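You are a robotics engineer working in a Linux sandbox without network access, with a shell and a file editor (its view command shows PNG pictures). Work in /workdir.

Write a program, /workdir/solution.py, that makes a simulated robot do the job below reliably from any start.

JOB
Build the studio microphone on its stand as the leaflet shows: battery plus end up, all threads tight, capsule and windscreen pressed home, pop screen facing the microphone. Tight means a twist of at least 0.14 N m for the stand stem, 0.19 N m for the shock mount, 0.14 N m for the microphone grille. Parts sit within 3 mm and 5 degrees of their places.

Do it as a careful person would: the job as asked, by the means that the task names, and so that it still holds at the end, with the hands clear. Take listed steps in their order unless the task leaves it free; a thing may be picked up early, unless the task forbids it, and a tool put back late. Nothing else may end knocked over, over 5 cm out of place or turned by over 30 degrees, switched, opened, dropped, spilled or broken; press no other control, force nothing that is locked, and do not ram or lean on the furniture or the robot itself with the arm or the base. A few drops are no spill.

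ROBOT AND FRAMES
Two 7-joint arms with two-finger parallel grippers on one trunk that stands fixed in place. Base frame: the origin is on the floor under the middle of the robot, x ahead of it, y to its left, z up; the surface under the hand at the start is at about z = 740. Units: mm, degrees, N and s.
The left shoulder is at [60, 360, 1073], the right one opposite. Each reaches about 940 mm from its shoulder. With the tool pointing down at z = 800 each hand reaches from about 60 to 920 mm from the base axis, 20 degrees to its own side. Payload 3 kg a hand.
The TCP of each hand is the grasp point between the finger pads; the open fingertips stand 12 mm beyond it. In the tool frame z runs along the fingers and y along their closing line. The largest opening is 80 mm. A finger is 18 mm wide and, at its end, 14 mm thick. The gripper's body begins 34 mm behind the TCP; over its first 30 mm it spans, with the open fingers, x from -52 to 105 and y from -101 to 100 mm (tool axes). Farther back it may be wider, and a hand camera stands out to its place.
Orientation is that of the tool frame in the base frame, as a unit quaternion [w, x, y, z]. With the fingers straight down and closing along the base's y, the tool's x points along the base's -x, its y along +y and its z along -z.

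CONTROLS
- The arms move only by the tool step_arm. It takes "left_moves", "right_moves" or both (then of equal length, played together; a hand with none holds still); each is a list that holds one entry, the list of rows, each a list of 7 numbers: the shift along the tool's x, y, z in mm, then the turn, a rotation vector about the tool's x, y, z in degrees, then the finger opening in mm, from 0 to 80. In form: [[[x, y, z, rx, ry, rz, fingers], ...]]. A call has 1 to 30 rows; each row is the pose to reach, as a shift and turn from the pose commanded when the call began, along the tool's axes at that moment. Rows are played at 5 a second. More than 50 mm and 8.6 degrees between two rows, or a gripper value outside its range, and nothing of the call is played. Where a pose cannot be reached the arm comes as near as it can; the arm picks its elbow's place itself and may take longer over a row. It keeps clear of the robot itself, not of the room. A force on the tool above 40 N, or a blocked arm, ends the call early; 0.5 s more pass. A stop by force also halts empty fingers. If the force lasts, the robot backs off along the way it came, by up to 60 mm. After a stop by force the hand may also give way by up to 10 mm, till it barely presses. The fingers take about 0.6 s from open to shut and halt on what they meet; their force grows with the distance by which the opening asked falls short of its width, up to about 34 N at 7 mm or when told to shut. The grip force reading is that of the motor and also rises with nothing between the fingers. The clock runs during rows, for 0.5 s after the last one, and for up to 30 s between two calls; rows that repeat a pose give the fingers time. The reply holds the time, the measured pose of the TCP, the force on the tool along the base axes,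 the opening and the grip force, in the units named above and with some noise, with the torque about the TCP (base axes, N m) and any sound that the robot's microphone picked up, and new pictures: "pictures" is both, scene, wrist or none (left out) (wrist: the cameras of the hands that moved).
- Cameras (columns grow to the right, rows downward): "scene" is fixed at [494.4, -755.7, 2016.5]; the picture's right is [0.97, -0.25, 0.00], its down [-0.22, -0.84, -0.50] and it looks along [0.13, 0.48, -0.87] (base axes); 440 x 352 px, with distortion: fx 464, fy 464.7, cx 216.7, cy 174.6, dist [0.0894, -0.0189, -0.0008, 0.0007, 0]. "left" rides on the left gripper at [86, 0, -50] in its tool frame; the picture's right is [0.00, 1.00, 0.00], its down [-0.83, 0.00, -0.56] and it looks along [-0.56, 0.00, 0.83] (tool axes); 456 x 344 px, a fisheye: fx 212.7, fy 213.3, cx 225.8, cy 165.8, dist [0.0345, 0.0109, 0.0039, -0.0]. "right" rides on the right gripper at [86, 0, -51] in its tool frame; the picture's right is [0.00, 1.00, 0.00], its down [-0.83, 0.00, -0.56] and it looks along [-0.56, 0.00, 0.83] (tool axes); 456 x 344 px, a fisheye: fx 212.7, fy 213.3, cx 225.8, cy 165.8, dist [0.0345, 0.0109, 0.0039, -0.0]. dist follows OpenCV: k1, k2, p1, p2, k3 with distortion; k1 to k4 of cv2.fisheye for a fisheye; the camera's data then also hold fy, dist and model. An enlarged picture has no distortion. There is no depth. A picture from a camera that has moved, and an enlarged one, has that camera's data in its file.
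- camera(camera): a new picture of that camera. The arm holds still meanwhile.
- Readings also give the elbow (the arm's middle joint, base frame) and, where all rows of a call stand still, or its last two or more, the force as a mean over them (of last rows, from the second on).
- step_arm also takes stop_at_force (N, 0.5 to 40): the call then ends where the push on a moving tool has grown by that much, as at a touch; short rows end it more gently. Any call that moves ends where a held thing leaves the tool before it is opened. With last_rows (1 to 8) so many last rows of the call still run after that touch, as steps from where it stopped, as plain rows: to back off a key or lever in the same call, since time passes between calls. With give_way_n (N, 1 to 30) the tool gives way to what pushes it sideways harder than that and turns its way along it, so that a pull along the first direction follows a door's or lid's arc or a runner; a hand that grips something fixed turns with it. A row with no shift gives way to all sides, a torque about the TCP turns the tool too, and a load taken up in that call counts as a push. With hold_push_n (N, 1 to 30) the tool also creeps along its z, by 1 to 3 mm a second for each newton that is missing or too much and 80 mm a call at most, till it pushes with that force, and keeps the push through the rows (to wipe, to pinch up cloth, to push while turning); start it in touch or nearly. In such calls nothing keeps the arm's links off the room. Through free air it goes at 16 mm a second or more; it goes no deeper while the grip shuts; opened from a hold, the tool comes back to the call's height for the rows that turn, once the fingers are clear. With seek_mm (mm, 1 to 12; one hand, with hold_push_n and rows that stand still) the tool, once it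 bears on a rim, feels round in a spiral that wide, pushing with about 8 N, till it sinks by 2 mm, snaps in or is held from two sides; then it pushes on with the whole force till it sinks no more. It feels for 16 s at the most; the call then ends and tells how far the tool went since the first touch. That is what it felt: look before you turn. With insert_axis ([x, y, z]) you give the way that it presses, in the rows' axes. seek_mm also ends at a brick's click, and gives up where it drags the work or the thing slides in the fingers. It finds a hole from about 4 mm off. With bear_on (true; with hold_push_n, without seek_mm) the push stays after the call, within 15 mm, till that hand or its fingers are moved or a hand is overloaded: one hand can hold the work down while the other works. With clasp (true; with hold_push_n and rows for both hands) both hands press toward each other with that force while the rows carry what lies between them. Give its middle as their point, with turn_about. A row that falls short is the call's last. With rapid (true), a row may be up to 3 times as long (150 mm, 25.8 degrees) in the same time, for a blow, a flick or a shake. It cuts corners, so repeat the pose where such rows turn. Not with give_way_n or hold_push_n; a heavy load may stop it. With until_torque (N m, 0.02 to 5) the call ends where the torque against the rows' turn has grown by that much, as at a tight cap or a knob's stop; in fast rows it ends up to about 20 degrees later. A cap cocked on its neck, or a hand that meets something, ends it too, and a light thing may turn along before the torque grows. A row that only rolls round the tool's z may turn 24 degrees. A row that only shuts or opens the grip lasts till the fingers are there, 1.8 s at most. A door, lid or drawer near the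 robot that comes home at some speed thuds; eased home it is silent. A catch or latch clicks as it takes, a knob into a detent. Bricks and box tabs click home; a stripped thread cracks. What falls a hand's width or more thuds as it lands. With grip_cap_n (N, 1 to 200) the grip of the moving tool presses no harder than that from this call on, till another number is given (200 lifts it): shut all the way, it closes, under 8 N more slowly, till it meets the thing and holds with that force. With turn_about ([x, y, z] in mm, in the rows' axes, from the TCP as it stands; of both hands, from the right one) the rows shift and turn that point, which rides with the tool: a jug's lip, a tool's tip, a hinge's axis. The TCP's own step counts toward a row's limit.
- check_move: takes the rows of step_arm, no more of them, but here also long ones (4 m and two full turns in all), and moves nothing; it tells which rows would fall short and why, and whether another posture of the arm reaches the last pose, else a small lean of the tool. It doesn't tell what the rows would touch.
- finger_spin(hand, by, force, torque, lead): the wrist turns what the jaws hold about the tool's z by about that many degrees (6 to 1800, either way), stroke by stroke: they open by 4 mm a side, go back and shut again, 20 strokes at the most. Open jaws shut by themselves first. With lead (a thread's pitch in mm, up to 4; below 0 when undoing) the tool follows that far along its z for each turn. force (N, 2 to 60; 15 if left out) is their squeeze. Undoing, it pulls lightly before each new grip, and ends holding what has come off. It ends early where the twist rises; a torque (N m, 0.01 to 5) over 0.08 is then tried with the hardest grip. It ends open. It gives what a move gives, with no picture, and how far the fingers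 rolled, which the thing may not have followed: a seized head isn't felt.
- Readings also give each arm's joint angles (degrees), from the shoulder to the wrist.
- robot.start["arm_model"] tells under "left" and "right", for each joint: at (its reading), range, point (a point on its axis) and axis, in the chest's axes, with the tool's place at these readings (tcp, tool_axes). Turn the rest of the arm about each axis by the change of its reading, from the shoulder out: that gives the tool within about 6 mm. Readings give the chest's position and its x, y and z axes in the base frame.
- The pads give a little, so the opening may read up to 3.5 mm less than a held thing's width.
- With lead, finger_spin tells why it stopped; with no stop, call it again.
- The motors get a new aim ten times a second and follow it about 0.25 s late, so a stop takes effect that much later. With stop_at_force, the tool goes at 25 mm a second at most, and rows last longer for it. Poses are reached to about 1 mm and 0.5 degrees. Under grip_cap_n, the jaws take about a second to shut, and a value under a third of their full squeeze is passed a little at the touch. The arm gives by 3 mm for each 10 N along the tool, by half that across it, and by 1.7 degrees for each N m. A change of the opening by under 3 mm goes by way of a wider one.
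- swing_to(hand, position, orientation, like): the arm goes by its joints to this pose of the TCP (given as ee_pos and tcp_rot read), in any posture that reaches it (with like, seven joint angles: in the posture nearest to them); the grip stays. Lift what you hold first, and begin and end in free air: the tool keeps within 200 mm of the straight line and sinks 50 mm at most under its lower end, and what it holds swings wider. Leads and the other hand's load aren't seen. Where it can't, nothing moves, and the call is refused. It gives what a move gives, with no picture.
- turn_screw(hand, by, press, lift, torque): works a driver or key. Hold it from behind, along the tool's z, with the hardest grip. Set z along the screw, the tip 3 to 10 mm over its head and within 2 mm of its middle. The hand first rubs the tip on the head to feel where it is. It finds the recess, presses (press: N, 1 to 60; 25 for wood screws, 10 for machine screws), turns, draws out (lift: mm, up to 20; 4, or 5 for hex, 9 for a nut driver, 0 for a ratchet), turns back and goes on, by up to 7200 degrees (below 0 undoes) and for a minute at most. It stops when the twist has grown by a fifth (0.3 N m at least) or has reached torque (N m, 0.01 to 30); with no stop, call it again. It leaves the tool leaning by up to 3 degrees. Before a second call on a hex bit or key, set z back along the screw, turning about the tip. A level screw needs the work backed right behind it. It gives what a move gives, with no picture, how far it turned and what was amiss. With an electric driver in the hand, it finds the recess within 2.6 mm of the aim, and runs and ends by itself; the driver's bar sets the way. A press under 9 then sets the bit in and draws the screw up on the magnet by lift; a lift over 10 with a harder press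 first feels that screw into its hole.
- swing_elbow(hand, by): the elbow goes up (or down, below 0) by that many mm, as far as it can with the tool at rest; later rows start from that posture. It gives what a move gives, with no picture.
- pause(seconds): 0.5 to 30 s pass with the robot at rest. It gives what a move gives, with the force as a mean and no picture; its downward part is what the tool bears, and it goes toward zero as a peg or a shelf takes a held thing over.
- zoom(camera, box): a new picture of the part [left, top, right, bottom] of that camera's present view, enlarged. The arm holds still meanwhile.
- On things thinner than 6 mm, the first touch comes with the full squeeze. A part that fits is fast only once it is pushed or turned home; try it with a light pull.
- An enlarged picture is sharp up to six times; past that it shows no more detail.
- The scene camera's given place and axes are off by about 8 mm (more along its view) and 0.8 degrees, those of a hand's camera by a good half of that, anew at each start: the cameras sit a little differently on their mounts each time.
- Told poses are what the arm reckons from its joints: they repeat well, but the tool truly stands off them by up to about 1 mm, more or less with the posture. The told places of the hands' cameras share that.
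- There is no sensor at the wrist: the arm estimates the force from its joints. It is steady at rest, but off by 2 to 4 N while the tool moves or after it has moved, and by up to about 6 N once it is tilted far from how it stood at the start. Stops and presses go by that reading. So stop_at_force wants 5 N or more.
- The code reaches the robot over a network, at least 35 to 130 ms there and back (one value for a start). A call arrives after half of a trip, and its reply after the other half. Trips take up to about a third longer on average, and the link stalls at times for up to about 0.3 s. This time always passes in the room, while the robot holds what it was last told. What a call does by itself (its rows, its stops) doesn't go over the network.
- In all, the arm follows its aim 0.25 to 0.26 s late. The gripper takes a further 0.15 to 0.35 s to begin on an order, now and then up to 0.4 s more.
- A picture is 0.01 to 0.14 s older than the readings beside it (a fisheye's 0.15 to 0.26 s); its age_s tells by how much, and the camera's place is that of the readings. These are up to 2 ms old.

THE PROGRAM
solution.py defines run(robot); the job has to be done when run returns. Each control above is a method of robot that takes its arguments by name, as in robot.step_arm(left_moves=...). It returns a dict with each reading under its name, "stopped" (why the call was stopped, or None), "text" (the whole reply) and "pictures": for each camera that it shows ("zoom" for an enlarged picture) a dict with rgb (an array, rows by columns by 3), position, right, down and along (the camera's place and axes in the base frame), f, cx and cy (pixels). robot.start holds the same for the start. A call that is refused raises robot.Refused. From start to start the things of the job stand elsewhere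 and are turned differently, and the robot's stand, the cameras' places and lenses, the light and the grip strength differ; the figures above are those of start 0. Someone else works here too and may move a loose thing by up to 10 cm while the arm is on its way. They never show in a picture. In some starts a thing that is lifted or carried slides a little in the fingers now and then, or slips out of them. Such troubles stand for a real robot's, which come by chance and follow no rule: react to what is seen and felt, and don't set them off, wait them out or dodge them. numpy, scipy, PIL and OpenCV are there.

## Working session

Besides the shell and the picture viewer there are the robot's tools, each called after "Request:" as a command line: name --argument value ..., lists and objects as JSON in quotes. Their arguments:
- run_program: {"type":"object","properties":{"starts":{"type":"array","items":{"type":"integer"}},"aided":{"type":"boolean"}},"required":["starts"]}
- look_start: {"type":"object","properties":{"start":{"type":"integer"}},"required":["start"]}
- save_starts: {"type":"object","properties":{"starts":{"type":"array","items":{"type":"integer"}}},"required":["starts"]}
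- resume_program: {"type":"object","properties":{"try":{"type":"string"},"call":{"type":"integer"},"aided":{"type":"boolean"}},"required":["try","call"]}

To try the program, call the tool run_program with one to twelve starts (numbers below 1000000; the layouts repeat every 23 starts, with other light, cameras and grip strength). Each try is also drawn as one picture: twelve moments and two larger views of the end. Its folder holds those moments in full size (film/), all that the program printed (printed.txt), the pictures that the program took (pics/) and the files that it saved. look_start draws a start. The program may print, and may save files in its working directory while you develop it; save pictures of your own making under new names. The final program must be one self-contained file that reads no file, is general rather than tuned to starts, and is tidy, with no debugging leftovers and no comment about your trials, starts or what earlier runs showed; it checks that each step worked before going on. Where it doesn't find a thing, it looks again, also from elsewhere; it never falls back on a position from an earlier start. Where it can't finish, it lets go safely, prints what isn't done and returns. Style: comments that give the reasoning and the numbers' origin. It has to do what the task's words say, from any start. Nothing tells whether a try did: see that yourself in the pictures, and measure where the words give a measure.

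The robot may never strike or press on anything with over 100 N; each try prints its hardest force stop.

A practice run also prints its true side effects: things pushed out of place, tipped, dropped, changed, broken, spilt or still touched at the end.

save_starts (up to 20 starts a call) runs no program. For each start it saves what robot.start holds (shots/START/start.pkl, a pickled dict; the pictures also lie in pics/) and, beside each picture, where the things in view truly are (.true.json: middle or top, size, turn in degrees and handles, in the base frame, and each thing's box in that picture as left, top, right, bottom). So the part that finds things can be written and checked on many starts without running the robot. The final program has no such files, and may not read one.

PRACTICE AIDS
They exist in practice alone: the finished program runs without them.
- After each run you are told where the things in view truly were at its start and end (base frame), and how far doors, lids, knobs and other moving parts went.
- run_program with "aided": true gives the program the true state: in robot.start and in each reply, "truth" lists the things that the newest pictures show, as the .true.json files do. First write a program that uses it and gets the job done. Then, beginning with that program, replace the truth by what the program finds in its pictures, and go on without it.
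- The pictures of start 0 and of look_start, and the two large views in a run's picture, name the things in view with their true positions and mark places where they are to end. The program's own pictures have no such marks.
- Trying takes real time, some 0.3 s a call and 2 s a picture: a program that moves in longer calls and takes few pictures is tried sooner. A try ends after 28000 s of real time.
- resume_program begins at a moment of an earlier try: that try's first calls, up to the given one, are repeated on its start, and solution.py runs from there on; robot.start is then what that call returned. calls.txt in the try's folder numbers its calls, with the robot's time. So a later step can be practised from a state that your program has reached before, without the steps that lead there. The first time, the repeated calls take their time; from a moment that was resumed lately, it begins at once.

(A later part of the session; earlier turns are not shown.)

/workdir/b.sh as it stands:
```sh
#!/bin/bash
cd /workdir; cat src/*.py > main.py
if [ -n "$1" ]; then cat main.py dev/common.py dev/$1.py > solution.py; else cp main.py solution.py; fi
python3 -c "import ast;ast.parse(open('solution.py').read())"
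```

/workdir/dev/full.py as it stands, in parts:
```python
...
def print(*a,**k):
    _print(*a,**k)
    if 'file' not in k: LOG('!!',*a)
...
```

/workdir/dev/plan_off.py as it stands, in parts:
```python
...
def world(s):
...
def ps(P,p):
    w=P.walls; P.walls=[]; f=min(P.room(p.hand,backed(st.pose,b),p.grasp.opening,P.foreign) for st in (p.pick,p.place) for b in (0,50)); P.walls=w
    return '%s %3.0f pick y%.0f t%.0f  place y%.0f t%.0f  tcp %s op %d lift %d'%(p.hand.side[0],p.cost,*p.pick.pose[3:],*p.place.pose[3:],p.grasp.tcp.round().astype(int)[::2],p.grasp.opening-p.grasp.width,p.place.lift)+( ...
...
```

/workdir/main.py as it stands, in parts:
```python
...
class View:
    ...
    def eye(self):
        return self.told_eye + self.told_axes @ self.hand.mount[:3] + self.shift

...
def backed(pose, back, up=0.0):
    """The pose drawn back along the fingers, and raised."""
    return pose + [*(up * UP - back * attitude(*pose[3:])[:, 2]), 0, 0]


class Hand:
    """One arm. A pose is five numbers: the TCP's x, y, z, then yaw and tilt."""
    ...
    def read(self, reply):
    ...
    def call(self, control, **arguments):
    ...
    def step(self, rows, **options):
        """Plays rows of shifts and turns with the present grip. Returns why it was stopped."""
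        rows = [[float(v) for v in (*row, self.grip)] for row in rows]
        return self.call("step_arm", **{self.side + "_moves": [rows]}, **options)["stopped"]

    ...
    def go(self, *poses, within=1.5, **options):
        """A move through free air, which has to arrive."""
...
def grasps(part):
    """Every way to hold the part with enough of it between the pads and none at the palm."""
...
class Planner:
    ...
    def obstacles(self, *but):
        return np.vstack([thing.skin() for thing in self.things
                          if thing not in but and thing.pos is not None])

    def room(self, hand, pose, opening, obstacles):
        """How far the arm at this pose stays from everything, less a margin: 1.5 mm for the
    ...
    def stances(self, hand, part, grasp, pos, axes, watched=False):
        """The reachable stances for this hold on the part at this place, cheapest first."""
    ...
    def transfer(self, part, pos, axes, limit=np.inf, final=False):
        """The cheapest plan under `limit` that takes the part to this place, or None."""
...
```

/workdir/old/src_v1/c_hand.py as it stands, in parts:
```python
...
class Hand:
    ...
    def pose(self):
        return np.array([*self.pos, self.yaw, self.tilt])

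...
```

```bash
cd /workdir; cd runs/029_start2; grep -E '^(>>|   #|!!)' log.txt | cut -c1-230 | awk 'NR<=175' | grep -v find_on_mate.*-- | grep -v "look_at"
```

```text
>> withdraw cpu 0
>> survey cpu 1
   # calibrate fit_001 [0.87] ('base', array([ 0.11, -8.35,  0.  ,  0.  , -0.  ,  0.36])) shift [-0.42 -0.07 -0.12]
   # calibrate fit_002 [0.89] ('base', array([ 0.66, -1.57,  0.  , -0.  , -0.  , -0.13])) shift [-0.28  0.16 -0.1 ]
   # find_leaflet leaflet [0.38] [1028.77 -220.33  740.  ] 11.0
   # find_leaflet leaflet [0.38] [1028.17 -220.28  740.  ] 10.9
   # find_leaflet leaflet [0.39] [999.34 -49.42 740.  ] 10.2
   # find_leaflet leaflet [0.58] [970.28 109.18 740.  ] 11.0
   # find_leaflet leaflet [0.82] [953.84 193.11 740.  ] 10.9
   # find_leaflet leaflet [0.84] [953.85 193.06 740.  ] 10.9
   # find_leaflet leaflet [0.71] [936.86 281.8  740.  ] 11.1
   # base [740.66  22.36 740.  ] yaw -90.2 lean 0 true [740.0, 25.0] z740.0 yaw -90.0 tilt 0
   # parts stand [ 737.17 -256.06  739.51] yaw -58.5 lean 0 true [737.0, -253.0] z740.0 yaw -58.0 tilt 0
   # leaflet [953.85 193.06 740.  ] yaw 10.9 lean 30 None
   # stem [778.64 179.6  739.95] yaw 0.0 lean 0 true [779.0, 182.0] z740.0 yaw 60.0 tilt 0
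   # shock mount [670.1  209.38 739.73] yaw -0.0 lean 0 true [670.0, 212.0] z740.0 yaw -148.0 tilt 0
   # body [627.78 -22.15 739.63] yaw 0.0 lean 0 true [627.0, -19.0] z740.0 yaw -18.0 tilt 0
   # name cube [851.49 289.42 739.67] yaw 62.9 lean 0 true [851.0, 287.0] z740.0 yaw -27.0 tilt 0
   # battery [ 831.28 -100.54  740.  ] yaw -0.0 lean 0 true [833.0, -99.0] z740.0 yaw -99.0 tilt 0
   # ring [773.35 397.79 739.86] yaw 0.0 lean 0 true [773.0, 397.0] z740.0 yaw 44.0 tilt 0
   # capsule [605.42 -73.18 739.95] yaw -0.0 lean 0 true [605.0, -71.0] z740.0 yaw -103.0 tilt 0
   # grille [667.17 350.08 739.97] yaw 0.0 lean 0 true [667.0, 349.0] z740.0 yaw -48.0 tilt 0
   # windscreen [577.55 399.83 739.87] yaw -0.0 lean 0 true [577.0, 400.0] z740.0 yaw -71.0 tilt 0
   # post [ 772.3  -240.77  748.43] yaw -58.7 lean 0 true [772.0, -239.0] z749.0 yaw -58.0 tilt 0
   # pop screen [ 776.86 -306.14  770.57] yaw -58.4 lean 0 true [777.0, -304.0] z771.0 yaw -58.0 tilt 0
   # mounts [-4.72  2.27 -6.99  0.32 -0.56 -0.3 ] [-2.74 -6.25 -4.75 -0.04 -0.27  0.05]
>> CK add stem 51
>> fit stem left cost 15 pick [778.64 179.6  769.95 -15.     0.  ] place [740.74  47.36 795.   -30.18   0.  ] lift 0 tcp [ 0.  0. 30.] op 36 cpu 75
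>> pick stem left cost 15 pick [778.64 179.6  769.95 -15.     0.  ] place [740.74  47.36 795.   -30.18   0.  ] lift 0 tcp [ 0.  0. 30.] op 36 cpu 75
   # pick fit_003 [0.5] ('stem', array([-1.64,  2.63, -0.22, -0.  , -0.  ,  0.  ])) shift [ 0. -0.  0.]
   # check_unmoved base [0.91] [739.38  23.22 739.38] -90.2
   # check_unmoved battery [0.88] [831.13 -99.4  739.89] -0.0
   # align fit_004 [0.9  0.85] ('stem', array([ 1.79,  0.66, -0.32,  0.4 , -0.06,  0.  ])) ('base', array([ 0.39, -0.11, -0.37,  0.  , -0.  , -0.01])) shift [-1.17  2.59 -0.89]
   # off [ 3.14 -1.81 21.17] lean 0.2 skew 0.0 held_at [-1.82  0.87  0.32] true [743.0, 48.0] z793.0 yaw 45.0 tilt 0
   # align fit_005 [0.87 0.79] ('stem', array([ 0.45, -0.06, -0.16,  0.03,  0.08, -0.  ])) ('base', array([ 0.16, -0.16,  0.03,  0.  , -0.  ,  0.04])) shift [-0.4   2.86 -1.04]
   # off [ 0.73 -0.8   3.8 ] lean 0.8 skew 0.0 held_at [-0.41 -0.04  0.16] true [740.0, 49.0] z775.0 yaw 46.0 tilt 1
>> find_on_mate  stem cpu 79
   # find_on_mate stem [0.41] [739.83  49.11 758.59] -90.1
   # find_on_mate stem [0.7] [739.8   49.04 764.18] -90.1
   # find_on_mate stem [0.4] [739.86  49.18 767.81] -90.1
   # on mate fit_006 ('level 25.32 (seat 20.0 stop 25.0)', array([-0.27, -0.05, -0.  ]), 'skew 0.0') true [740.0, 50.0] z765.0 yaw 46.0 tilt 0 base [740.01  24.09 738.86] true [740.0, 25.0] z740.0 yaw -90.0 tilt 0
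>> CK screw stem 74
   # screw fit_007 [0.66] ('stem', array([-0.04, -0.22, -0.28, -0.  , -0.  ,  0.  ])) shift [0. 0. 0.]
>> find_on_mate  stem cpu 81
   # find_on_mate stem [0.57] [739.6   49.14 759.02] -90.1
   # find_on_mate stem [0.35] [739.42  49.29 762.53] -90.1
   # find_on_mate stem [0.43] [739.59  49.13 771.43] -90.1
   # on mate fit_008 ('level 20.16 (seat 20.0 stop 25.0)', array([-0.07, -0.35, -0.  ]), 'skew 0.0') true [739.0, 50.0] z760.0 yaw 46.0 tilt 0 base [739.61  24.49 738.86] true [739.0, 25.0] z740.0 yaw -89.0 tilt 0
!! in place: stem
>> CK add shock mount 161
>> fit shock mount left cost 12 pick [670.1  209.38 783.73 -15.    -0.  ] place [739.67  49.49 848.7  -30.14   0.  ] lift 0 tcp [ 0.  0. 44.] op 72 cpu 81
>> pick shock mount left cost 12 pick [670.1  209.38 783.73 -15.    -0.  ] place [739.67  49.49 848.7  -30.14   0.  ] lift 0 tcp [ 0.  0. 44.] op 72 cpu 81
   # pick fit_009 [0.8] ('shock mount', array([ 0.42,  2.18, -0.83, -0.  , -0.  ,  0.  ])) shift [-0. -0.  0.]
   # check_unmoved base [0.91] [738.63  24.52 739.64] -89.3
   # align fit_010 [0.78 0.77] ('shock mount', array([ 0.14,  0.27,  0.11, -0.37,  0.14,  0.  ])) ('stem', array([ 0.28, -0.35, -0.17, -0.  , -0.  , -0.  ])) shift [-1.43  2.19 -0.35]
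   # off [ 0.64  1.26 20.79] lean 0.6 skew 0.0 held_at [-0.04 -0.02 -0.11] true [740.0, 51.0] z831.0 yaw -164.0 tilt 1
   # align fit_011 [0.76 0.77] ('shock mount', array([-0.13, -0.03,  0.23, -0.06, -0.08,  0.  ])) ('stem', array([ 0.07, -0.34, -0.12, -0.  , -0.  ,  0.  ])) shift [-1.56  1.56  0.08]
   # off [-0.24 -0.75  3.94] lean 0.7 skew 0.0 held_at [ 0.07 -0.07 -0.23] true [739.0, 50.0] z814.0 yaw -164.0 tilt 1
>> find_on_mate  shock mount cpu 86
   # find_on_mate shock mount [0.77] [738.8   49.9  803.96] -90.1
   # find_on_mate shock mount [0.78] [738.71  49.98 804.09] -90.1
   # find_on_mate shock mount [0.47] [738.79  50.05 808.69] -90.1
   # on mate fit_012 ('level 44.79 (seat 39.7 stop 44.7)', array([-0.5 ,  0.38,  0.  ]), 'skew 0.0') true [739.0, 50.0] z805.0 yaw -164.0 tilt 0 base [738.81  25.29 739.6 ] true [739.0, 25.0] z740.0 yaw -89.0 tilt 0
>> CK screw shock mount 185
   # screw fit_013 [0.78] ('shock mount', array([ 0.03, -0.31, -0.32,  0.  ,  0.  ,  0.  ])) shift [-0.  0.  0.]
>> find_on_mate  shock mount cpu 90
   # find_on_mate shock mount [0.73] [738.95  49.53 799.25] -90.1
   # find_on_mate shock mount [0.43] [738.95  49.51 803.72] -90.1
   # find_on_mate shock mount [0.36] [738.55  50.11 806.68] -90.1
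   # on mate fit_014 ('level 39.94 (seat 39.7 stop 44.7)', array([ 0.13, -0.07,  0.  ]), 'skew 0.0') true [739.0, 50.0] z800.0 yaw -164.0 tilt 0 base [738.41  25.29 739.6 ] true [739.0, 25.0] z740.0 yaw -89.0 tilt 0
!! in place: shock mount
>> CK add body 291
>> fit body right cost 9 pick [627.78 -22.15 827.63  30.     0.  ] place [738.47  50.29 905.3   44.86   0.  ] lift 0 tcp [ 0.  0. 88.] op 44 cpu 92
>> pick body right cost 9 pick [627.78 -22.15 827.63  30.     0.  ] place [738.47  50.29 905.3   44.86   0.  ] lift 0 tcp [ 0.  0. 88.] op 44 cpu 92
   # pick fit_015 [0.91] ('body', array([-0.15, -0.2 , -0.5 , -0.  , -0.  , -0.  ])) shift [0. 0. 0.]
   # align fit_016 [0.97 0.8 ] ('body', array([-0.19, -1.47,  0.75, -0.36, -0.09,  0.  ])) ('shock mount', array([-0.08, -0.31,  0.4 , -0.  , -0.  , -0.  ])) shift [-1.18 -0.47  1.01]
   # off [ 1.17  0.5  20.6 ] lean 0.6 skew 0.0 held_at [ 0.04 -2.02 -0.75] true [739.0, 51.0] z870.0 yaw -3.0 tilt 0
   # align fit_017 [0.98 0.79] ('body', array([0.54, 0.35, 0.73, 0.11, 0.08, 0.  ])) ('shock mount', array([-0.13, -0.07,  0.45, -0.  , -0.  , -0.  ])) shift [-0.55 -0.81  1.08]
   # off [-0.38  0.38  3.97] lean 0.2 skew 0.0 held_at [-0.42  0.52 -0.73] true [739.0, 51.0] z854.0 yaw -3.0 tilt 0
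>> find_on_mate  body cpu 96
   # find_on_mate body [0.9] [738.77  48.13 817.32] -90.1
   # find_on_mate body [0.68] [738.84  48.15 823.04] -90.1
   # find_on_mate body [0.59] [738.87  48.13 830.62] -90.1
   # find_on_mate body [0.6] [738.88  48.11 835.94] -90.1
   # find_on_mate body [0.58] [738.88  48.12 842.18] -90.1
   # find_on_mate body [0.62] [738.88  48.11 848.42] -90.1
   # on mate fit_018 ('level 16.37 (seat 17.6 stop 17.6)', array([-0.28,  0.22,  0.  ]), 'skew 0.0') true [739.0, 51.0] z817.0 yaw -3.0 tilt 0 base [739.21  23.29 740.4 ] true [739.0, 25.0] z740.0 yaw -89.0 tilt 0
!! in place: body
>> CK add name cube 316
>> fit name cube left cost 48 pick [851.49 289.42 769.67 -27.12  -0.  ] place [739.27  48.29 903.5   -0.14   0.  ] lift 24 tcp [ 0.  0. 30.] op 64 cpu 101
>> pick name cube left cost 48 pick [851.49 289.42 769.67 -27.12  -0.  ] place [739.27  48.29 903.5   -0.14   0.  ] lift 24 tcp [ 0.  0. 30.] op 64 cpu 101
   # pick fit_019 [1.] ('name cube', array([ 0.07, -3.04, -0.94,  0.  ,  0.  , -0.1 ])) shift [-0.  0.  0.]
   # align fit_020 [0.97 0.93] ('name cube', array([-0.07,  0.55, -0.24, -0.11, -0.17,  0.  ])) ('body', array([-0.35,  0.11, -1.21, -0.  , -0.  , -0.  ])) shift [-1.07  2.16 -0.4 ]
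   # off [ 0.42 -1.01 21.3 ] lean 0.1 skew -0.1 held_at [-0.02  0.49  0.24] true [739.0, 49.0] z954.0 yaw 0.0 tilt 0
   # align fit_021 [0.97 0.92] ('name cube', array([ 0.33,  0.08,  0.26,  0.02, -0.04,  0.  ])) ('body', array([-0.27,  0.36,  0.09, -0.  , -0.  , -0.  ])) shift [-1.11  1.57  0.03]
   # off [ 0.33 -0.38  4.37] lean 0.1 skew 0.5 held_at [-0.35  0.09 -0.26] true [739.0, 50.0] z937.0 yaw 1.0 tilt 0
>> find_on_mate  name cube cpu 105
   # find_on_mate name cube [0.97] [738.19  49.95 849.32] -90.0
   # find_on_mate name cube [0.97] [738.18  49.94 849.34] -90.0
   # find_on_mate name cube [0.34] [738.19  49.89 861.83] -90.3
   # find_on_mate name cube [0.31] [738.12  49.87 867.13] -90.4
   # find_on_mate name cube [0.25] [738.17  49.85 876.03] -88.4
   # find_on_mate name cube [0.36] [738.17  49.97 879.39] -90.0
   # find_on_mate name cube [0.36] [738.11  49.86 879.49] -90.0
   # find_on_mate name cube [0.19] [738.01  50.1  894.03] -95.2
   # find_on_mate name cube [0.18] [737.84  49.94 895.18] -95.8
   # find_on_mate name cube [0.22] [737.76  50.03 902.  ] -100.3
   # find_on_mate name cube [0.2] [737.8   49.86 904.5 ] -93.0
   # find_on_mate name cube [0.19] [737.86  49.84 912.49] -98.0
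   # find_on_mate name cube [0.23] [737.81  49.89 920.99] -86.1
   # find_on_mate name cube [0.21] [738.04  49.89 929.17] -85.6
   # find_on_mate name cube [0.21] [737.81  49.86 929.64] -86.2
   # on mate fit_022 ('level 33.15 (seat 32.2 stop 32.2)', array([ 0.33, -0.02,  0.  ]), 'skew 0.1') true [739.0, 51.0] z850.0 yaw 0.0 tilt 0 base [738.41  24.49 740.  ] true [739.0, 25.0] z740.0 yaw -89.0 tilt 0
!! in place: name cube
>> CK add battery 342
>> fit battery right cost 33 pick [ 831.28 -100.54  789.     15.     10.  ] place [738.47  49.49 948.    44.86  10.  ] lift 26 tcp [ 0.  0. 49.] op 28 cpu 115
>> pick battery right cost 33 pick [ 831.28 -100.54  789.     15.     10.  ] place [738.47  49.49 948.    44.86  10.  ] lift 26 tcp [ 0.  0. 49.] op 28 cpu 115
   # check_unmoved base [0.67] [739.63  21.99 739.62] -89.1
   # check_unmoved battery [0.92] [ 832.84 -102.02  739.98] -0.0
   # pick fit_023 [0.72] ('battery', array([ 0.03, -1.48, -0.38, -0.  , -0.  ,  0.  ])) shift [-0.  0.  0.]
   # align fit_024 [0.74 0.94] ('battery', array([ 1.44, -1.26, -0.32, -0.03, -0.07,  0.  ])) ('body', array([-0.18, -0.  , -0.03, -0.  , -0.  , -0.  ])) shift [-0.83 -1.13  0.61]
   # off [ 1.26  1.04 21.24] lean 0.4 skew 0.0 held_at [-1.41 -1.28  0.57] true [740.0, 51.0] z954.0 yaw -70.0 tilt 1
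   # align fit_025 [0.78 0.91] ('battery', array([-0.39, -0.13,  0.31,  0.37,  0.17, -0.  ])) ('body', array([ 0.03,  0.1 , -0.4 , -0.  , -0.  ,  0.  ])) shift [-1.16 -1.43  0.19]
   # off [ 0.04 -0.08  3.94] lean 0.4 skew 0.0 held_at [ 0.48  0.19 -0.39] true [739.0, 50.0] z936.0 yaw -70.0 tilt 1
>> find_on_mate  battery cpu 118
   # find_on_mate battery [0.45] [739.09  48.41 872.87] -90.1
   # find_on_mate battery [0.73] [739.3   48.29 882.37] -90.1
   # find_on_mate battery [0.71] [738.95  48.52 882.59] -90.1
   # find_on_mate battery [0.27] [738.9   48.27 887.11] -90.1
   # find_on_mate battery [0.21] [739.08  48.24 895.08] -90.1
   # find_on_mate battery [0.2] [738.98  48.51 904.59] -90.1
   # find_on_mate battery [0.29] [738.93  48.57 907.5 ] -90.1
   # find_on_mate battery [0.16] [738.84  48.51 910.88] -90.1
   # find_on_mate battery [0.13] [739.09  48.37 921.33] -90.1
   # find_on_mate battery [0.11] [739.13  48.35 926.4 ] -90.1
   # find_on_mate battery [0.14] [739.15  48.41 932.97] -90.1
   # on mate fit_026 ('level 65.11 (seat 55.7 stop 55.7)', array([ 0.18, -0.1 ,  0.  ]), 'skew 0.0') true [738.0, 51.0] z873.0 yaw -70.0 tilt 0 base [739.21  23.29 740.4 ] true [739.0, 25.0] z740.0 yaw -89.0 tilt 0
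!! setback: no hand can take the battery where it is
>> withdraw cpu 141
>> survey cpu 142
   # base [739.04  22.44 740.  ] yaw -89.4 lean 0 true [739.0, 25.0] z740.0 yaw -89.0 tilt 0
   # parts stand [ 736.78 -255.98  739.34] yaw -58.4 lean 0 true [737.0, -253.0] z740.0 yaw -58.0 tilt 0
   # leaflet [953.85 193.06 740.  ] yaw 10.9 lean 30 None
   # stem [738.78  47.44 760.  ] yaw -89.4 lean 0 true [739.0, 50.0] z760.0 yaw 46.0 tilt 0
   # shock mount [738.78  47.44 799.7 ] yaw -89.4 lean 0 true [739.0, 50.0] z800.0 yaw -164.0 tilt 0
   # body [738.78  47.44 817.3 ] yaw -89.4 lean 0 true [739.0, 51.0] z817.0 yaw -3.0 tilt 0
   # name cube [738.78  47.44 849.5 ] yaw -89.4 lean 0 true [739.0, 51.0] z850.0 yaw 0.0 tilt 0
   # battery [738.64  47.59 882.38] yaw -90.1 lean 0 true [738.0, 51.0] z873.0 yaw -70.0 tilt 0
   # ring [772.77 396.54 739.78] yaw -0.0 lean 0 true [773.0, 397.0] z740.0 yaw 44.0 tilt 0
   # capsule [604.37 -72.84 739.97] yaw -0.0 lean 0 true [605.0, -71.0] z740.0 yaw -103.0 tilt 0
   # grille [666.41 347.86 739.91] yaw 0.0 lean 0 true [667.0, 349.0] z740.0 yaw -48.0 tilt 0
   # windscreen [576.97 399.73 739.68] yaw -0.0 lean 0 true [577.0, 400.0] z740.0 yaw -71.0 tilt 0
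   # post [ 772.01 -240.94  748.21] yaw -58.1 lean 0 true [772.0, -239.0] z749.0 yaw -58.0 tilt 0
   # pop screen [ 776.99 -305.96  770.57] yaw -58.2 lean 0 true [777.0, -304.0] z771.0 yaw -58.0 tilt 0
   # mounts [-4.72  2.27 -6.99  0.32 -0.56 -0.3 ] [-2.74 -6.25 -4.75 -0.04 -0.27  0.05]
!! setback: no hand can take the battery where it is
```

```bash
cd /workdir; cat > dev/m.py <<'E'
"""m.py dir scale cols n... : montage of fit pictures"""
import sys,cv2,numpy as np
d,sc,cols=sys.argv[1],float(sys.argv[2]),int(sys.argv[3]); t=[]
for n in sys.argv[4:]:
    im=cv2.imread('%s/fit_%03d.jpg'%(d,int(n)))
    for k in range(im.shape[1]//456): x=im[:,k*456:(k+1)*456].copy(); cv2.putText(x,n,(3,60),0,.8,(0,255,255),2); t.append(cv2.resize(x,None,fx=sc,fy=sc,interpolation=cv2.INTER_AREA))
while len(t)%cols: t.append(t[0]*0)
cv2.imwrite('/workdir/tmp/m.jpg',np.vstack([np.hstack(t[i:i+cols]) for i in range(0,len(t),cols)]),[1,88])
E
python3 dev/m.py runs/029_start2 0.8 4 3 4 8 24 26; sed -n '/CK screw stem/,/in place: stem/p' runs/029_start2/log.txt | grep -v '#' | cut -c1-190 | tail -42; cat tmp/p1.txt | grep -E "==|awk|EARLY|RELAY|FAIL|FOREIGN" | grep -v 'awkward \[\]'
```

```text
122 step_ l 237.8 [738.9, 49.3, 792.1] F [1.0, 1.1, -0.4] T 0.04 w 21.0 [21, 57, 5, 73, -5, 51, 2]
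123 step_ l 238.7 [738.9, 49.3, 792.1] F [0.6, 0.8, 0.5] T 0.15 w 20.7 [21, 57, 5, 73, -6, 51, 0]
124 step_ l 239.7 [738.9, 49.3, 792.1] F [0.2, 0.9, 0.3] T 0.12 w 20.7 [21, 57, 6, 73, -6, 51, -1]
125 step_ l 240.6 [738.9, 49.3, 792.1] F [-0.2, 0.6, 0.8] T 0.25 w 20.7 [20, 57, 6, 73, -6, 51, -3]
126 step_ l 241.5 [738.9, 49.3, 792.1] F [-0.4, 0.0, 0.1] T 0.2 w 20.7 [20, 57, 6, 73, -7, 51, -5]
127 step_ l 242.5 [738.9, 49.3, 792.1] F [-0.4, 0.9, 0.5] T 0.19 w 20.7 [20, 57, 7, 73, -7, 51, -7]
128 step_ l 243.4 [738.9, 49.3, 792.1] F [0.8, 1.1, 0.2] T 0.1 w 20.7 [20, 57, 7, 73, -7, 51, -9]
129 step_ l 244.3 [738.9, 49.3, 792.1] F [0.6, -0.4, 0.5] T 0.13 w 20.7 [19, 57, 7, 73, -8, 51, -10]
130 step_ l 245.3 [738.9, 49.3, 792.1] F [-0.4, -0.6, -0.4] T 0.15 w 20.7 [19, 57, 8, 73, -8, 51, -12]
131 step_ l 246.2 [738.9, 49.3, 792.1] F [0.5, 0.1, 1.3] T 0.23 w 20.7 [19, 57, 8, 73, -8, 51, -14]
132 step_ l 247.1 [738.9, 49.3, 792.1] F [-0.3, 0.1, 0.5] T 0.15 w 20.7 [19, 57, 8, 73, -9, 51, -16]
133 step_ l 248.1 [738.9, 49.3, 792.0] F [0.3, 0.4, -0.4] T 0.11 w 20.7 [18, 57, 9, 73, -9, 51, -18]
134 step_ l 249.0 [738.9, 49.3, 792.0] F [0.3, -0.3, 0.9] T 0.16 w 20.7 [18, 57, 9, 73, -10, 51, -19]
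135 step_ l 249.9 [738.9, 49.3, 792.0] F [-0.1, -0.8, 0.5] T 0.15 w 20.7 [18, 57, 9, 73, -10, 51, -21]
136 step_ l 250.9 [738.8, 49.3, 792.0] F [0.1, -1.1, 0.2] T 0.11 w 20.7 [18, 57, 10, 73, -10, 51, -23]
137 step_ l 251.8 [738.8, 49.3, 792.0] F [-0.5, -0.3, 0.2] T 0.05 w 20.7 [17, 57, 10, 73, -11, 51, -25]
138 step_ l 252.8 [738.8, 49.3, 792.0] F [-0.2, 0.5, 0.0] T 0.14 w 20.7 [17, 57, 10, 73, -11, 51, -27]
139 step_ l 253.7 [738.8, 49.3, 792.0] F [0.4, -0.1, 0.3] T 0.07 w 20.7 [17, 57, 11, 73, -12, 51, -29]
140 step_ l 254.6 [738.8, 49.3, 792.0] F [-0.2, -0.3, 0.5] T 0.17 w 20.7 [17, 57, 11, 73, -12, 51, -30]
141 step_ l 255.6 [738.8, 49.3, 792.0] F [-0.3, -0.7, 0.6] T 0.14 w 20.7 [16, 57, 12, 73, -12, 51, -32]
142 step_ l 256.5 [738.8, 49.3, 792.0] F [-0.8, 0.5, 0.6] T 0.05 w 20.7 [16, 57, 12, 73, -13, 51, -34]
143 step_ l 257.7 [738.8, 49.3, 792.0] F [-0.8, 0.6, 0.4] T 0.09 w 33.9 [16, 57, 12, 73, -13, 51, -34]
144 step_ l 259.4 [739.0, 48.7, 792.0] F [-0.1, 0.2, -0.3] T 0.13 w 33.9 [33, 57, -12, 72, 13, 52, 90]
145 step_ l 260.7 [738.4, 48.8, 791.8] F [-0.1, 0.2, -1.4] T 0.28 w 21.6 [33, 57, -12, 72, 13, 51, 90]
146 step_ l 264.5 [738.8, 49.8, 791.0] F [0.0, 1.5, 0.2] T 0.3 w 21.6 [10, 59, 21, 72, -23, 53, -85]
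147 step_ l 265.6 [738.6, 48.1, 791.0] F [0.4, -0.3, 2.0] T 0.26 w 33.6 [10, 59, 21, 72, -23, 53, -85]
148 step_ l 267.7 [738.0, 49.2, 790.9] F [0.5, 0.0, 0.6] T 0.17 w 33.6 [33, 57, -12, 73, 13, 51, 90]
149 step_ l 269.3 [738.2, 48.7, 790.8] F [1.1, 0.1, 1.1] T 0.28 w 21.0 [33, 57, -12, 72, 13, 51, 90]
150 step_ l 273.2 [738.7, 49.3, 790.1] F [-0.6, 0.0, 0.3] T 0.0 w 21.0 [10, 59, 20, 72, -22, 53, -80] stopped in row 16 (left hand): the torque grew by the amount asked; the commanded pose i
151 step_ l 274.8 [738.8, 49.5, 790.1] F [1.1, -0.4, 0.6] T 0.11 w 33.9 [10, 59, 20, 72, -22, 53, -80]
152 step_ l 276.1 [739.3, 50.8, 790.5] F [-0.5, -1.3, 0.9] T 0.08 w 33.9 [21, 57, 5, 73, -5, 51, 3]
153 step_ l 277.3 [738.5, 49.4, 790.4] F [-0.5, -2.0, 0.8] T 0.26 w 21.0 [21, 57, 5, 73, -5, 51, 2]
154 step_ l 278.2 [738.6, 49.4, 790.4] F [-1.1, -0.4, 2.3] T 0.43 w 20.7 [21, 57, 5, 73, -6, 51, 1]
155 step_ l 279.2 [738.6, 49.4, 790.4] F [-0.2, 0.4, 2.7] T 0.21 w 20.7 [21, 57, 6, 73, -6, 51, -1]
156 step_ l 280.1 [738.8, 49.3, 790.4] F [-0.5, -0.4, 2.9] T 0.47 w 21.0 [20, 57, 6, 73, -6, 51, -2]
157 step_ l 281.0 [739.0, 49.2, 790.4] F [0.6, -1.1, 2.1] T 0.78 w 21.0 [20, 57, 6, 72, -7, 51, -4]
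158 step_ l 282.5 [738.7, 49.8, 790.2] F [-0.3, 0.2, -0.8] T 0.29 w 33.9 [20, 57, 6, 73, -7, 51, -5]
159 step_ l 284.0 [738.5, 49.6, 840.5] F [0.0, -0.7, -0.8] T 0.16 w 33.9 [20, 52, 7, 74, -6, 54, -5]
>> find_on_mate  stem cpu 81
>> look_at_stack    cpu 81
160 zoom l
!! in place: stem
== layout 1 [740.  25. 740.] []
  RELAY capsule [ 806. -232.  749.] -> [586. -71. 740.] r  56 pick y83 t-26  place y30 t-26  tcp [ 0 24] op 13 lift 0 instead of r 173 pick y83 t-26  place y210 t-26  tcp [ 0 24] op 13 lift 0
== layout 3 [790.  75. 740.] []
  awkward ['grille'] 10s
  EARLY grille [911. 130. 740.] -> [640. 115. 740.] lean 0 l  69 pick y-182 t-34  place y15 t-34  tcp [ 0 40] op 13 lift 0 3s
  pop screen  r  57 pick y6 t10  place y0 t10  tcp [  0 100] op 14 lift 0 FOREIGN 6 D781 0s
== layout 8 [740. -25. 740.] []
  awkward ['capsule'] 10s
  EARLY capsule [841. -29. 740.] -> [587.  85. 740.] lean 0 r  50 pick y177 t-26  place y30 t-26  tcp [ 0 24] op 13 lift 0 3s
  pop screen  r  35 pick y10 t0  place y0 t0  tcp [  0 101] op 14 lift 0 FOREIGN 19 D730 0s
== layout 9 [740.  25. 740.] []
  awkward ['battery'] 9s
  FAIL battery [ 902. -280.  740.] 3s
== layout 11 [790.  25. 740.] []
  awkward ['grille'] 8s
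  EARLY grille [897.  80. 740.] -> [644. 131. 740.] lean 0 l  73 pick y-192 t-34  place y0 t-34  tcp [ 0 40] op 13 lift 0 3s
== layout 14 [790.  25. 740.] []
== layout 0 [ 740. -125.  740.] []
  RELAY ring [739. 210. 740.] -> [604.  31. 740.] l  24 pick y75 t0  place y-45 t0  tcp [ 0 14] op 14 lift 0 instead of l 163 pick y-45 t-26  place y-225 t-26  tcp [ 0 16] op 14 lift 0
== layout 2 [740.  25. 740.] []
== layout 4 [740.  75. 740.] []
== layout 5 [740. -25. 740.] []
  pop screen  r  44 pick y0 t0  place y0 t0  tcp [  0 101] op 14 lift 0 FOREIGN 12 D760 0s
== layout 6 [740. -25. 740.] []
== layout 7 [740.  75. 740.] []
  awkward ['capsule'] 8s
  EARLY capsule [875.  -3. 740.] -> [623. -76. 740.] lean 0 l  98 pick y-203 t-34  place y-120 t-34  tcp [12 24] op 13 lift 0 2s
== layout 10 [740.  75. 740.] []
== layout 12 [790.  25. 740.] []
== layout 13 [790.  25. 740.] []
== layout 15 [740. 175. 740.] []
== layout 16 [740.  25. 740.] []
  pop screen  r  42 pick y-8 t0  place y0 t0  tcp [  0 101] op 14 lift 0 FOREIGN 14 D696 0s
== layout 17 [740.  25. 740.] []
== layout 18 [740. -25. 740.] []
== layout 19 [740.  25. 740.] []
  RELAY ring [869. 186. 740.] -> [581.  27. 740.] l  60 pick y110 t-26  place y-75 t-26  tcp [ 0 16] op 14 lift 0 instead of l 173 pick y110 t-26  place y-210 t-26  tcp [ 0 16] op 14 lift 0
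== layout 20 [740.  75. 740.] []
== layout 21 [740.  75. 740.] []
  pop screen  r  39 pick y12 t0  place y0 t0  tcp [  0 101] op 14 lift 0 FOREIGN 18 D678 0s
== layout 22 [740. -25. 740.] []
```

View /workdir/tmp/m.jpg

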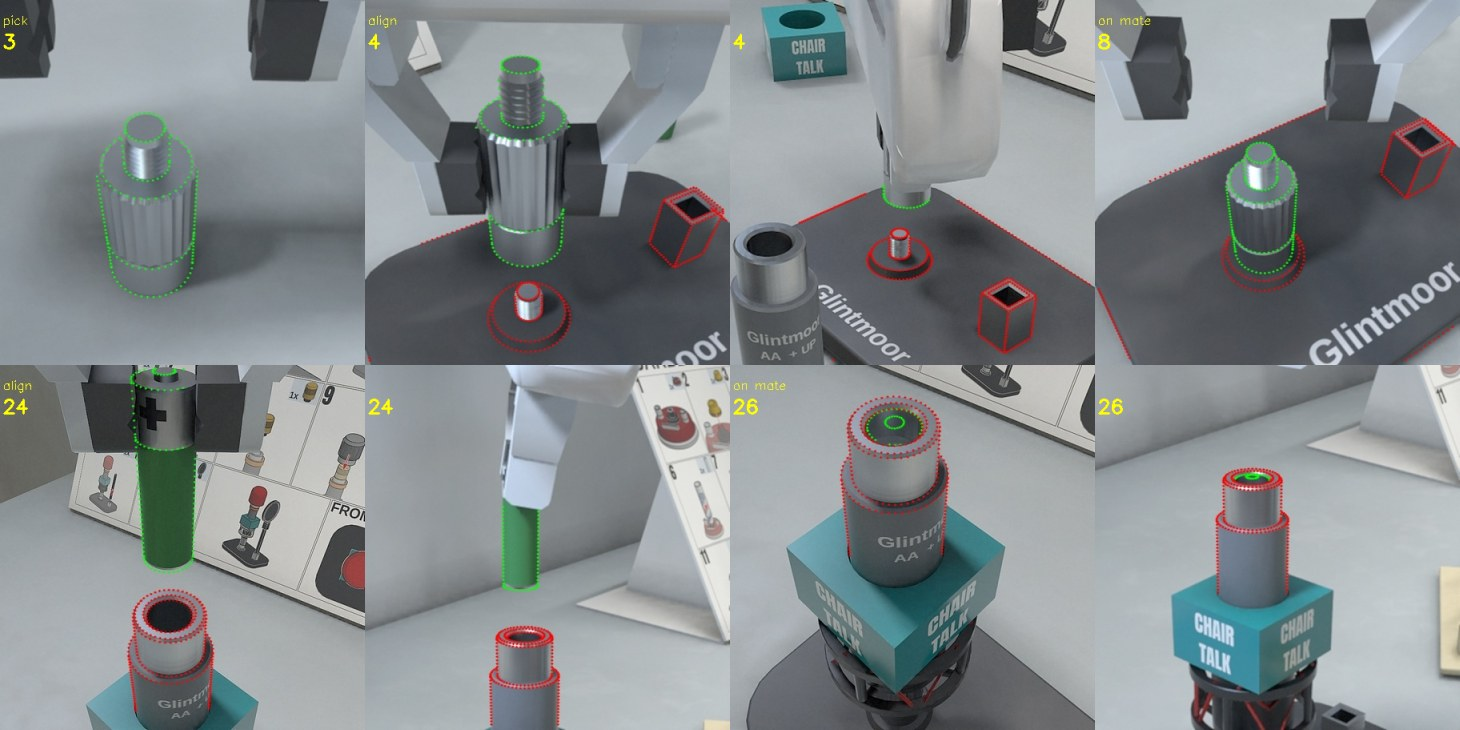

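```bash
cd /workdir; cat > dev/t1.py <<'E'
def run(robot):
    L,R=Hand(robot,'left'),Hand(robot,'right'); L.other,R.other=R,L
    L.go(np.array([739,100,950,0,0.]))
    def st(tag,f,n=10):
        a=[]
        for i in range(n): f(); a.append([*L.reply['left_torque'],*L.reply['left_force']])
        print(tag,np.mean(a,0),np.std(a,0))
    st('pause.5',lambda:L.call('pause',seconds=.5))
    st('pause2',lambda:L.call('pause',seconds=2))
    st('rows8',lambda:L.step([np.zeros(6)]*8))
    st('turn+8',lambda:L.step([(0,0,0,0,0,2)]*8))
    st('turn+1',lambda:L.step([(0,0,0,0,0,2)]*1))
    st('turn-1',lambda:L.step([(0,0,0,0,0,-2)]*1))
    st('pause.5',lambda:L.call('pause',seconds=.5))
    print(L.reply['text'])
E
./b.sh t1; cat > tmp/chk.py <<'E'
exec(open('/workdir/dev/plan_off.py').read().split("if __name__")[0])
P,base,stand,parts=world(9); bat=parts[4]; R=P.hands[1]
for t in P.things: print(t.name,t.pos.round(),round(t.yaw),end='; ')
print()
for t in P.things:
    if t is not bat:
        p=t.pos; t.pos=None if t not in (base,parts[2]) else p
        d=P.transfer(bat,np.array([620,-100,740.]),np.eye(3)); t.pos=p
        if d: print('without',t.name,ps(P,d))
P.walls=[]; d=P.transfer(bat,np.array([620,-100,740.]),np.eye(3)); print('no walls',d and ps(P,d))
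best=[]
for g in grasps(bat):
  for h in P.hands:
    for s in P.stances(h,bat,g,bat.pos,bat.axes):
        O=P.obstacles(bat); r=[P.room(h,backed(s.pose,b,u),g.opening,O) for b,u in((0,0),(25,0),(50,0),(0,25),(0,60),(50,50),(0,110))]
        best.append((min(r),h.side,s.pose.round(),np.round(r),g.tcp))
for b in sorted(best,key=lambda b:-b[0])[:8]: print(*b)
E
python3 tmp/chk.py
```

```text
base [740.  25. 740.] -90; parts stand [ 797. -168.  740.] -98; leaflet [924. 120. 740.] 3; stem [ 573. -119.  740.] -184; shock mount [614. 107. 740.] -52; body [ 653. -294.  740.] -71; name cube [833. 374. 740.] -191; battery [ 902. -280.  740.] -49; ring [756. 164. 740.] 31; capsule [ 638. -375.  740.] 27; grille [631. 376. 740.] 16; windscreen [711. 330. 740.] -73; post [ 833. -179.  749.] -98; pop screen [ 795. -232.  771.] -98; 
without post r  53 pick y-4 t18  place y75 t18  tcp [ 0 49] op 13 lift 0
without pop screen r  49 pick y161 t-18  place y30 t-18  tcp [ 0 49] op 13 lift 0
no walls r  98 pick y-124 t-56  place y75 t-56  tcp [ 9 49] op 13 lift 0 FOREIGN -33
8.153273948686753 right [ 896. -290.  784. -124.  -65.] [11. 23. 39. 11.  8. 40. 27.] [11.5  0.  44. ]
8.153273948686753 right [ 896. -290.  784. -124.  -65.] [11. 23. 39. 11.  8. 40. 27.] [11.5  0.  44. ]
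7.745350107132845 right [ 897. -287.  789. -124.  -65.] [ 9. 27. 40.  9.  8. 40. 27.] [ 9.  0. 49.]
7.745350107132845 right [ 897. -287.  789. -124.  -65.] [ 9. 27. 40.  9.  8. 40. 27.] [ 9.  0. 49.]
6.086994542022564 right [ 897. -287.  784. -124.  -65.] [ 9. 23. 38.  9.  6. 40. 25.] [ 9.  0. 44.]
6.086994542022564 right [ 897. -287.  784. -124.  -65.] [ 9. 23. 38.  9.  6. 40. 25.] [ 9.  0. 44.]
4.770871996739281 right [ 896. -290.  784. -124.  -56.] [ 6. 24. 40.  6.  5. 40. 30.] [11.5  0.  44. ]
4.770871996739281 right [ 896. -290.  784. -124.  -56.] [ 6. 24. 40.  6.  5. 40. 30.] [11.5  0.  44. ]
```

Request:
run_program --starts '[9]' --aided true

```text
start 9: the program ran to its end; ended at 110 s after 71 calls; force stops 0; side effects: none; picture: runs/030_start9/film.png
truly, at the start (base frame, mm): microphone body middle [653.0, -294.0, 797.0], turned -71.0 degrees; name cube middle [833.0, 374.0, 755.0], turned 169.0 degrees; green battery middle [902.0, -280.0, 765.0], turned -49.0 degrees; orange channel ring middle [756.0, 164.0, 744.0], turned 31.0 degrees; square post middle [833.0, -179.0, 819.0], turned -98.0 degrees; pop screen middle [795.0, -232.0, 824.0], turned -98.0 degrees; stand stem middle [573.0, -119.0, 765.0], turned 176.0 degrees; shock mount middle [614.0, 107.0, 765.0], turned -52.0 degrees; microphone capsule middle [638.0, -375.0, 756.0], turned 27.0 degrees; microphone grille middle [631.0, 376.0, 765.0], turned 16.0 degrees; red windscreen middle [711.0, 330.0, 767.0], turned -73.0 degrees; clear tube middle [780.0, -475.0, 815.0], turned -90.0 degrees; brass collar middle [680.0, -515.0, 749.0], turned -90.0 degrees; striped drum middle [785.0, -565.0, 799.0], turned -90.0 degrees; top bush middle [680.0, -615.0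, 748.0], turned -90.0 degrees; microphone stand base middle [740.0, 25.0, 760.0], turned -90.0 degrees
truly, at the end (base frame, mm): microphone body middle [653.0, -294.0, 797.0], turned -71.0 degrees; name cube middle [833.0, 374.0, 755.0], turned 169.0 degrees; green battery middle [902.0, -280.0, 765.0], turned -49.0 degrees; orange channel ring middle [756.0, 164.0, 744.0], turned 31.0 degrees; square post middle [833.0, -179.0, 819.0], turned -98.0 degrees; pop screen middle [795.0, -232.0, 824.0], turned -98.0 degrees; stand stem middle [573.0, -119.0, 765.0], turned 176.0 degrees; shock mount middle [614.0, 107.0, 765.0], turned -52.0 degrees; microphone capsule middle [638.0, -375.0, 756.0], turned 27.0 degrees; microphone grille middle [631.0, 376.0, 765.0], turned 16.0 degrees; red windscreen middle [711.0, 330.0, 767.0], turned -73.0 degrees; microphone stand base middle [740.0, 25.0, 760.0], turned -90.0 degrees; microphone leaflet middle [1008.0, 137.0, 873.0], turned -87.0 degrees; clear tube middle [780.0, -475.0, 815.0], turned -90.0 degrees; brass collar middle [680.0, -515.0, 749.0], turned -90.0 degrees; microphone parts stand middle [796.0, -168.0, 764.0], turned -98.0 degrees
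pause.5 [-0.09 -0.15 -0.05 -0.81  0.57 -1.04] [0.04 0.06 0.02 0.67 0.29 0.35]
pause2 [-0.22 -0.14 -0.05 -1.11  1.36 -0.5 ] [0.11 0.05 0.01 0.83 0.98 0.61]
rows8 [-0.35 -0.08 -0.07 -1.15  1.86 -0.93] [0.09 0.1  0.01 1.   0.76 0.57]
turn+8 [-0.3  -0.09  0.01 -0.68  2.48 -0.64] [0.1  0.1  0.04 0.97 0.95 1.  ]
turn+1 [-0.31 -0.01 -0.    0.09  1.85 -0.66] [0.09 0.09 0.04 0.95 1.   0.5 ]
turn-1 [-0.29 -0.08  0.02 -0.66  1.91 -1.22] [0.1  0.11 0.04 0.81 0.83 1.12]
pause.5 [-0.27 -0.07  0.08 -0.93  2.55 -1.72] [0.06 0.02 0.01 0.26 0.68 0.73]
clock: 109.9
left_ee_pos: [738.8, 100.3, 950.1]
left_tcp_rot: [0.001, 0.173, 0.985, 0.0]
left_force: [-0.8, 1.6, -0.6]
left_mean force: [-0.93, 1.81, -0.69]
left_torque: [-0.17, -0.06, 0.09]
left_width: 80.0
left_grasp_force: 0.1
left_joint angles: [14.1, 39.0, 9.2, 79.9, -6.6, 61.5, 4.5]
left_elbow: [310.9, 283.9, 1267.1]
right_ee_pos: [549.1, -411.0, 1010.8]
right_tcp_rot: [0.0, 0.001, 1.0, 0.0]
right_force: [2.1, -0.7, -0.9]
right_mean force: [1.84, -0.73, -1.11]
right_torque: [0.14, 0.24, 0.01]
right_width: 80.0
right_grasp_force: 0.1
right_joint angles: [-7.2, -5.3, 1.2, 134.2, 0.2, 51.1, -6.0]
right_elbow: [113.0, -365.0, 1395.0]
chest position: [0.1, 0.1, 1073.0]
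chest axes: [[1.0, 0.0, 0.0], [0.0, 1.0, 0.0], [0.0, 0.0, 1.0]]
```

Request:
look_start --start 9

```text
clock: 0.0
left_ee_pos: [648.9, 177.6, 1068.6]
left_tcp_rot: [0.0, 0.001, 1.0, 0.0]
left_force: [0.0, 0.0, 0.0]
left_torque: [0.0, 0.0, 0.0]
left_width: 80.0
left_grasp_force: 0.0
left_joint angles: [11.8, 11.9, 5.8, 103.4, -1.3, 64.7, 18.0]
left_elbow: [201.0, 321.9, 1365.0]
right_ee_pos: [549.1, -411.2, 1011.0]
right_tcp_rot: [0.0, 0.001, 1.0, 0.0]
right_force: [0.0, 0.0, 0.0]
right_torque: [0.0, 0.0, 0.0]
right_width: 80.0
right_grasp_force: 0.1
right_joint angles: [-7.2, -5.2, 1.2, 134.2, 0.2, 51.1, -6.1]
right_elbow: [113.0, -365.0, 1395.0]
chest position: [0.1, 0.1, 1073.0]
chest axes: [[1.0, -0.0004, 0.0], [0.0004, 1.0, 0.0], [0.0, 0.0, 1.0]]
pictures: runs/031_start9/pics/000_scene.png, runs/031_start9/pics/000_right.png, runs/031_start9/pics/000_left.png
```

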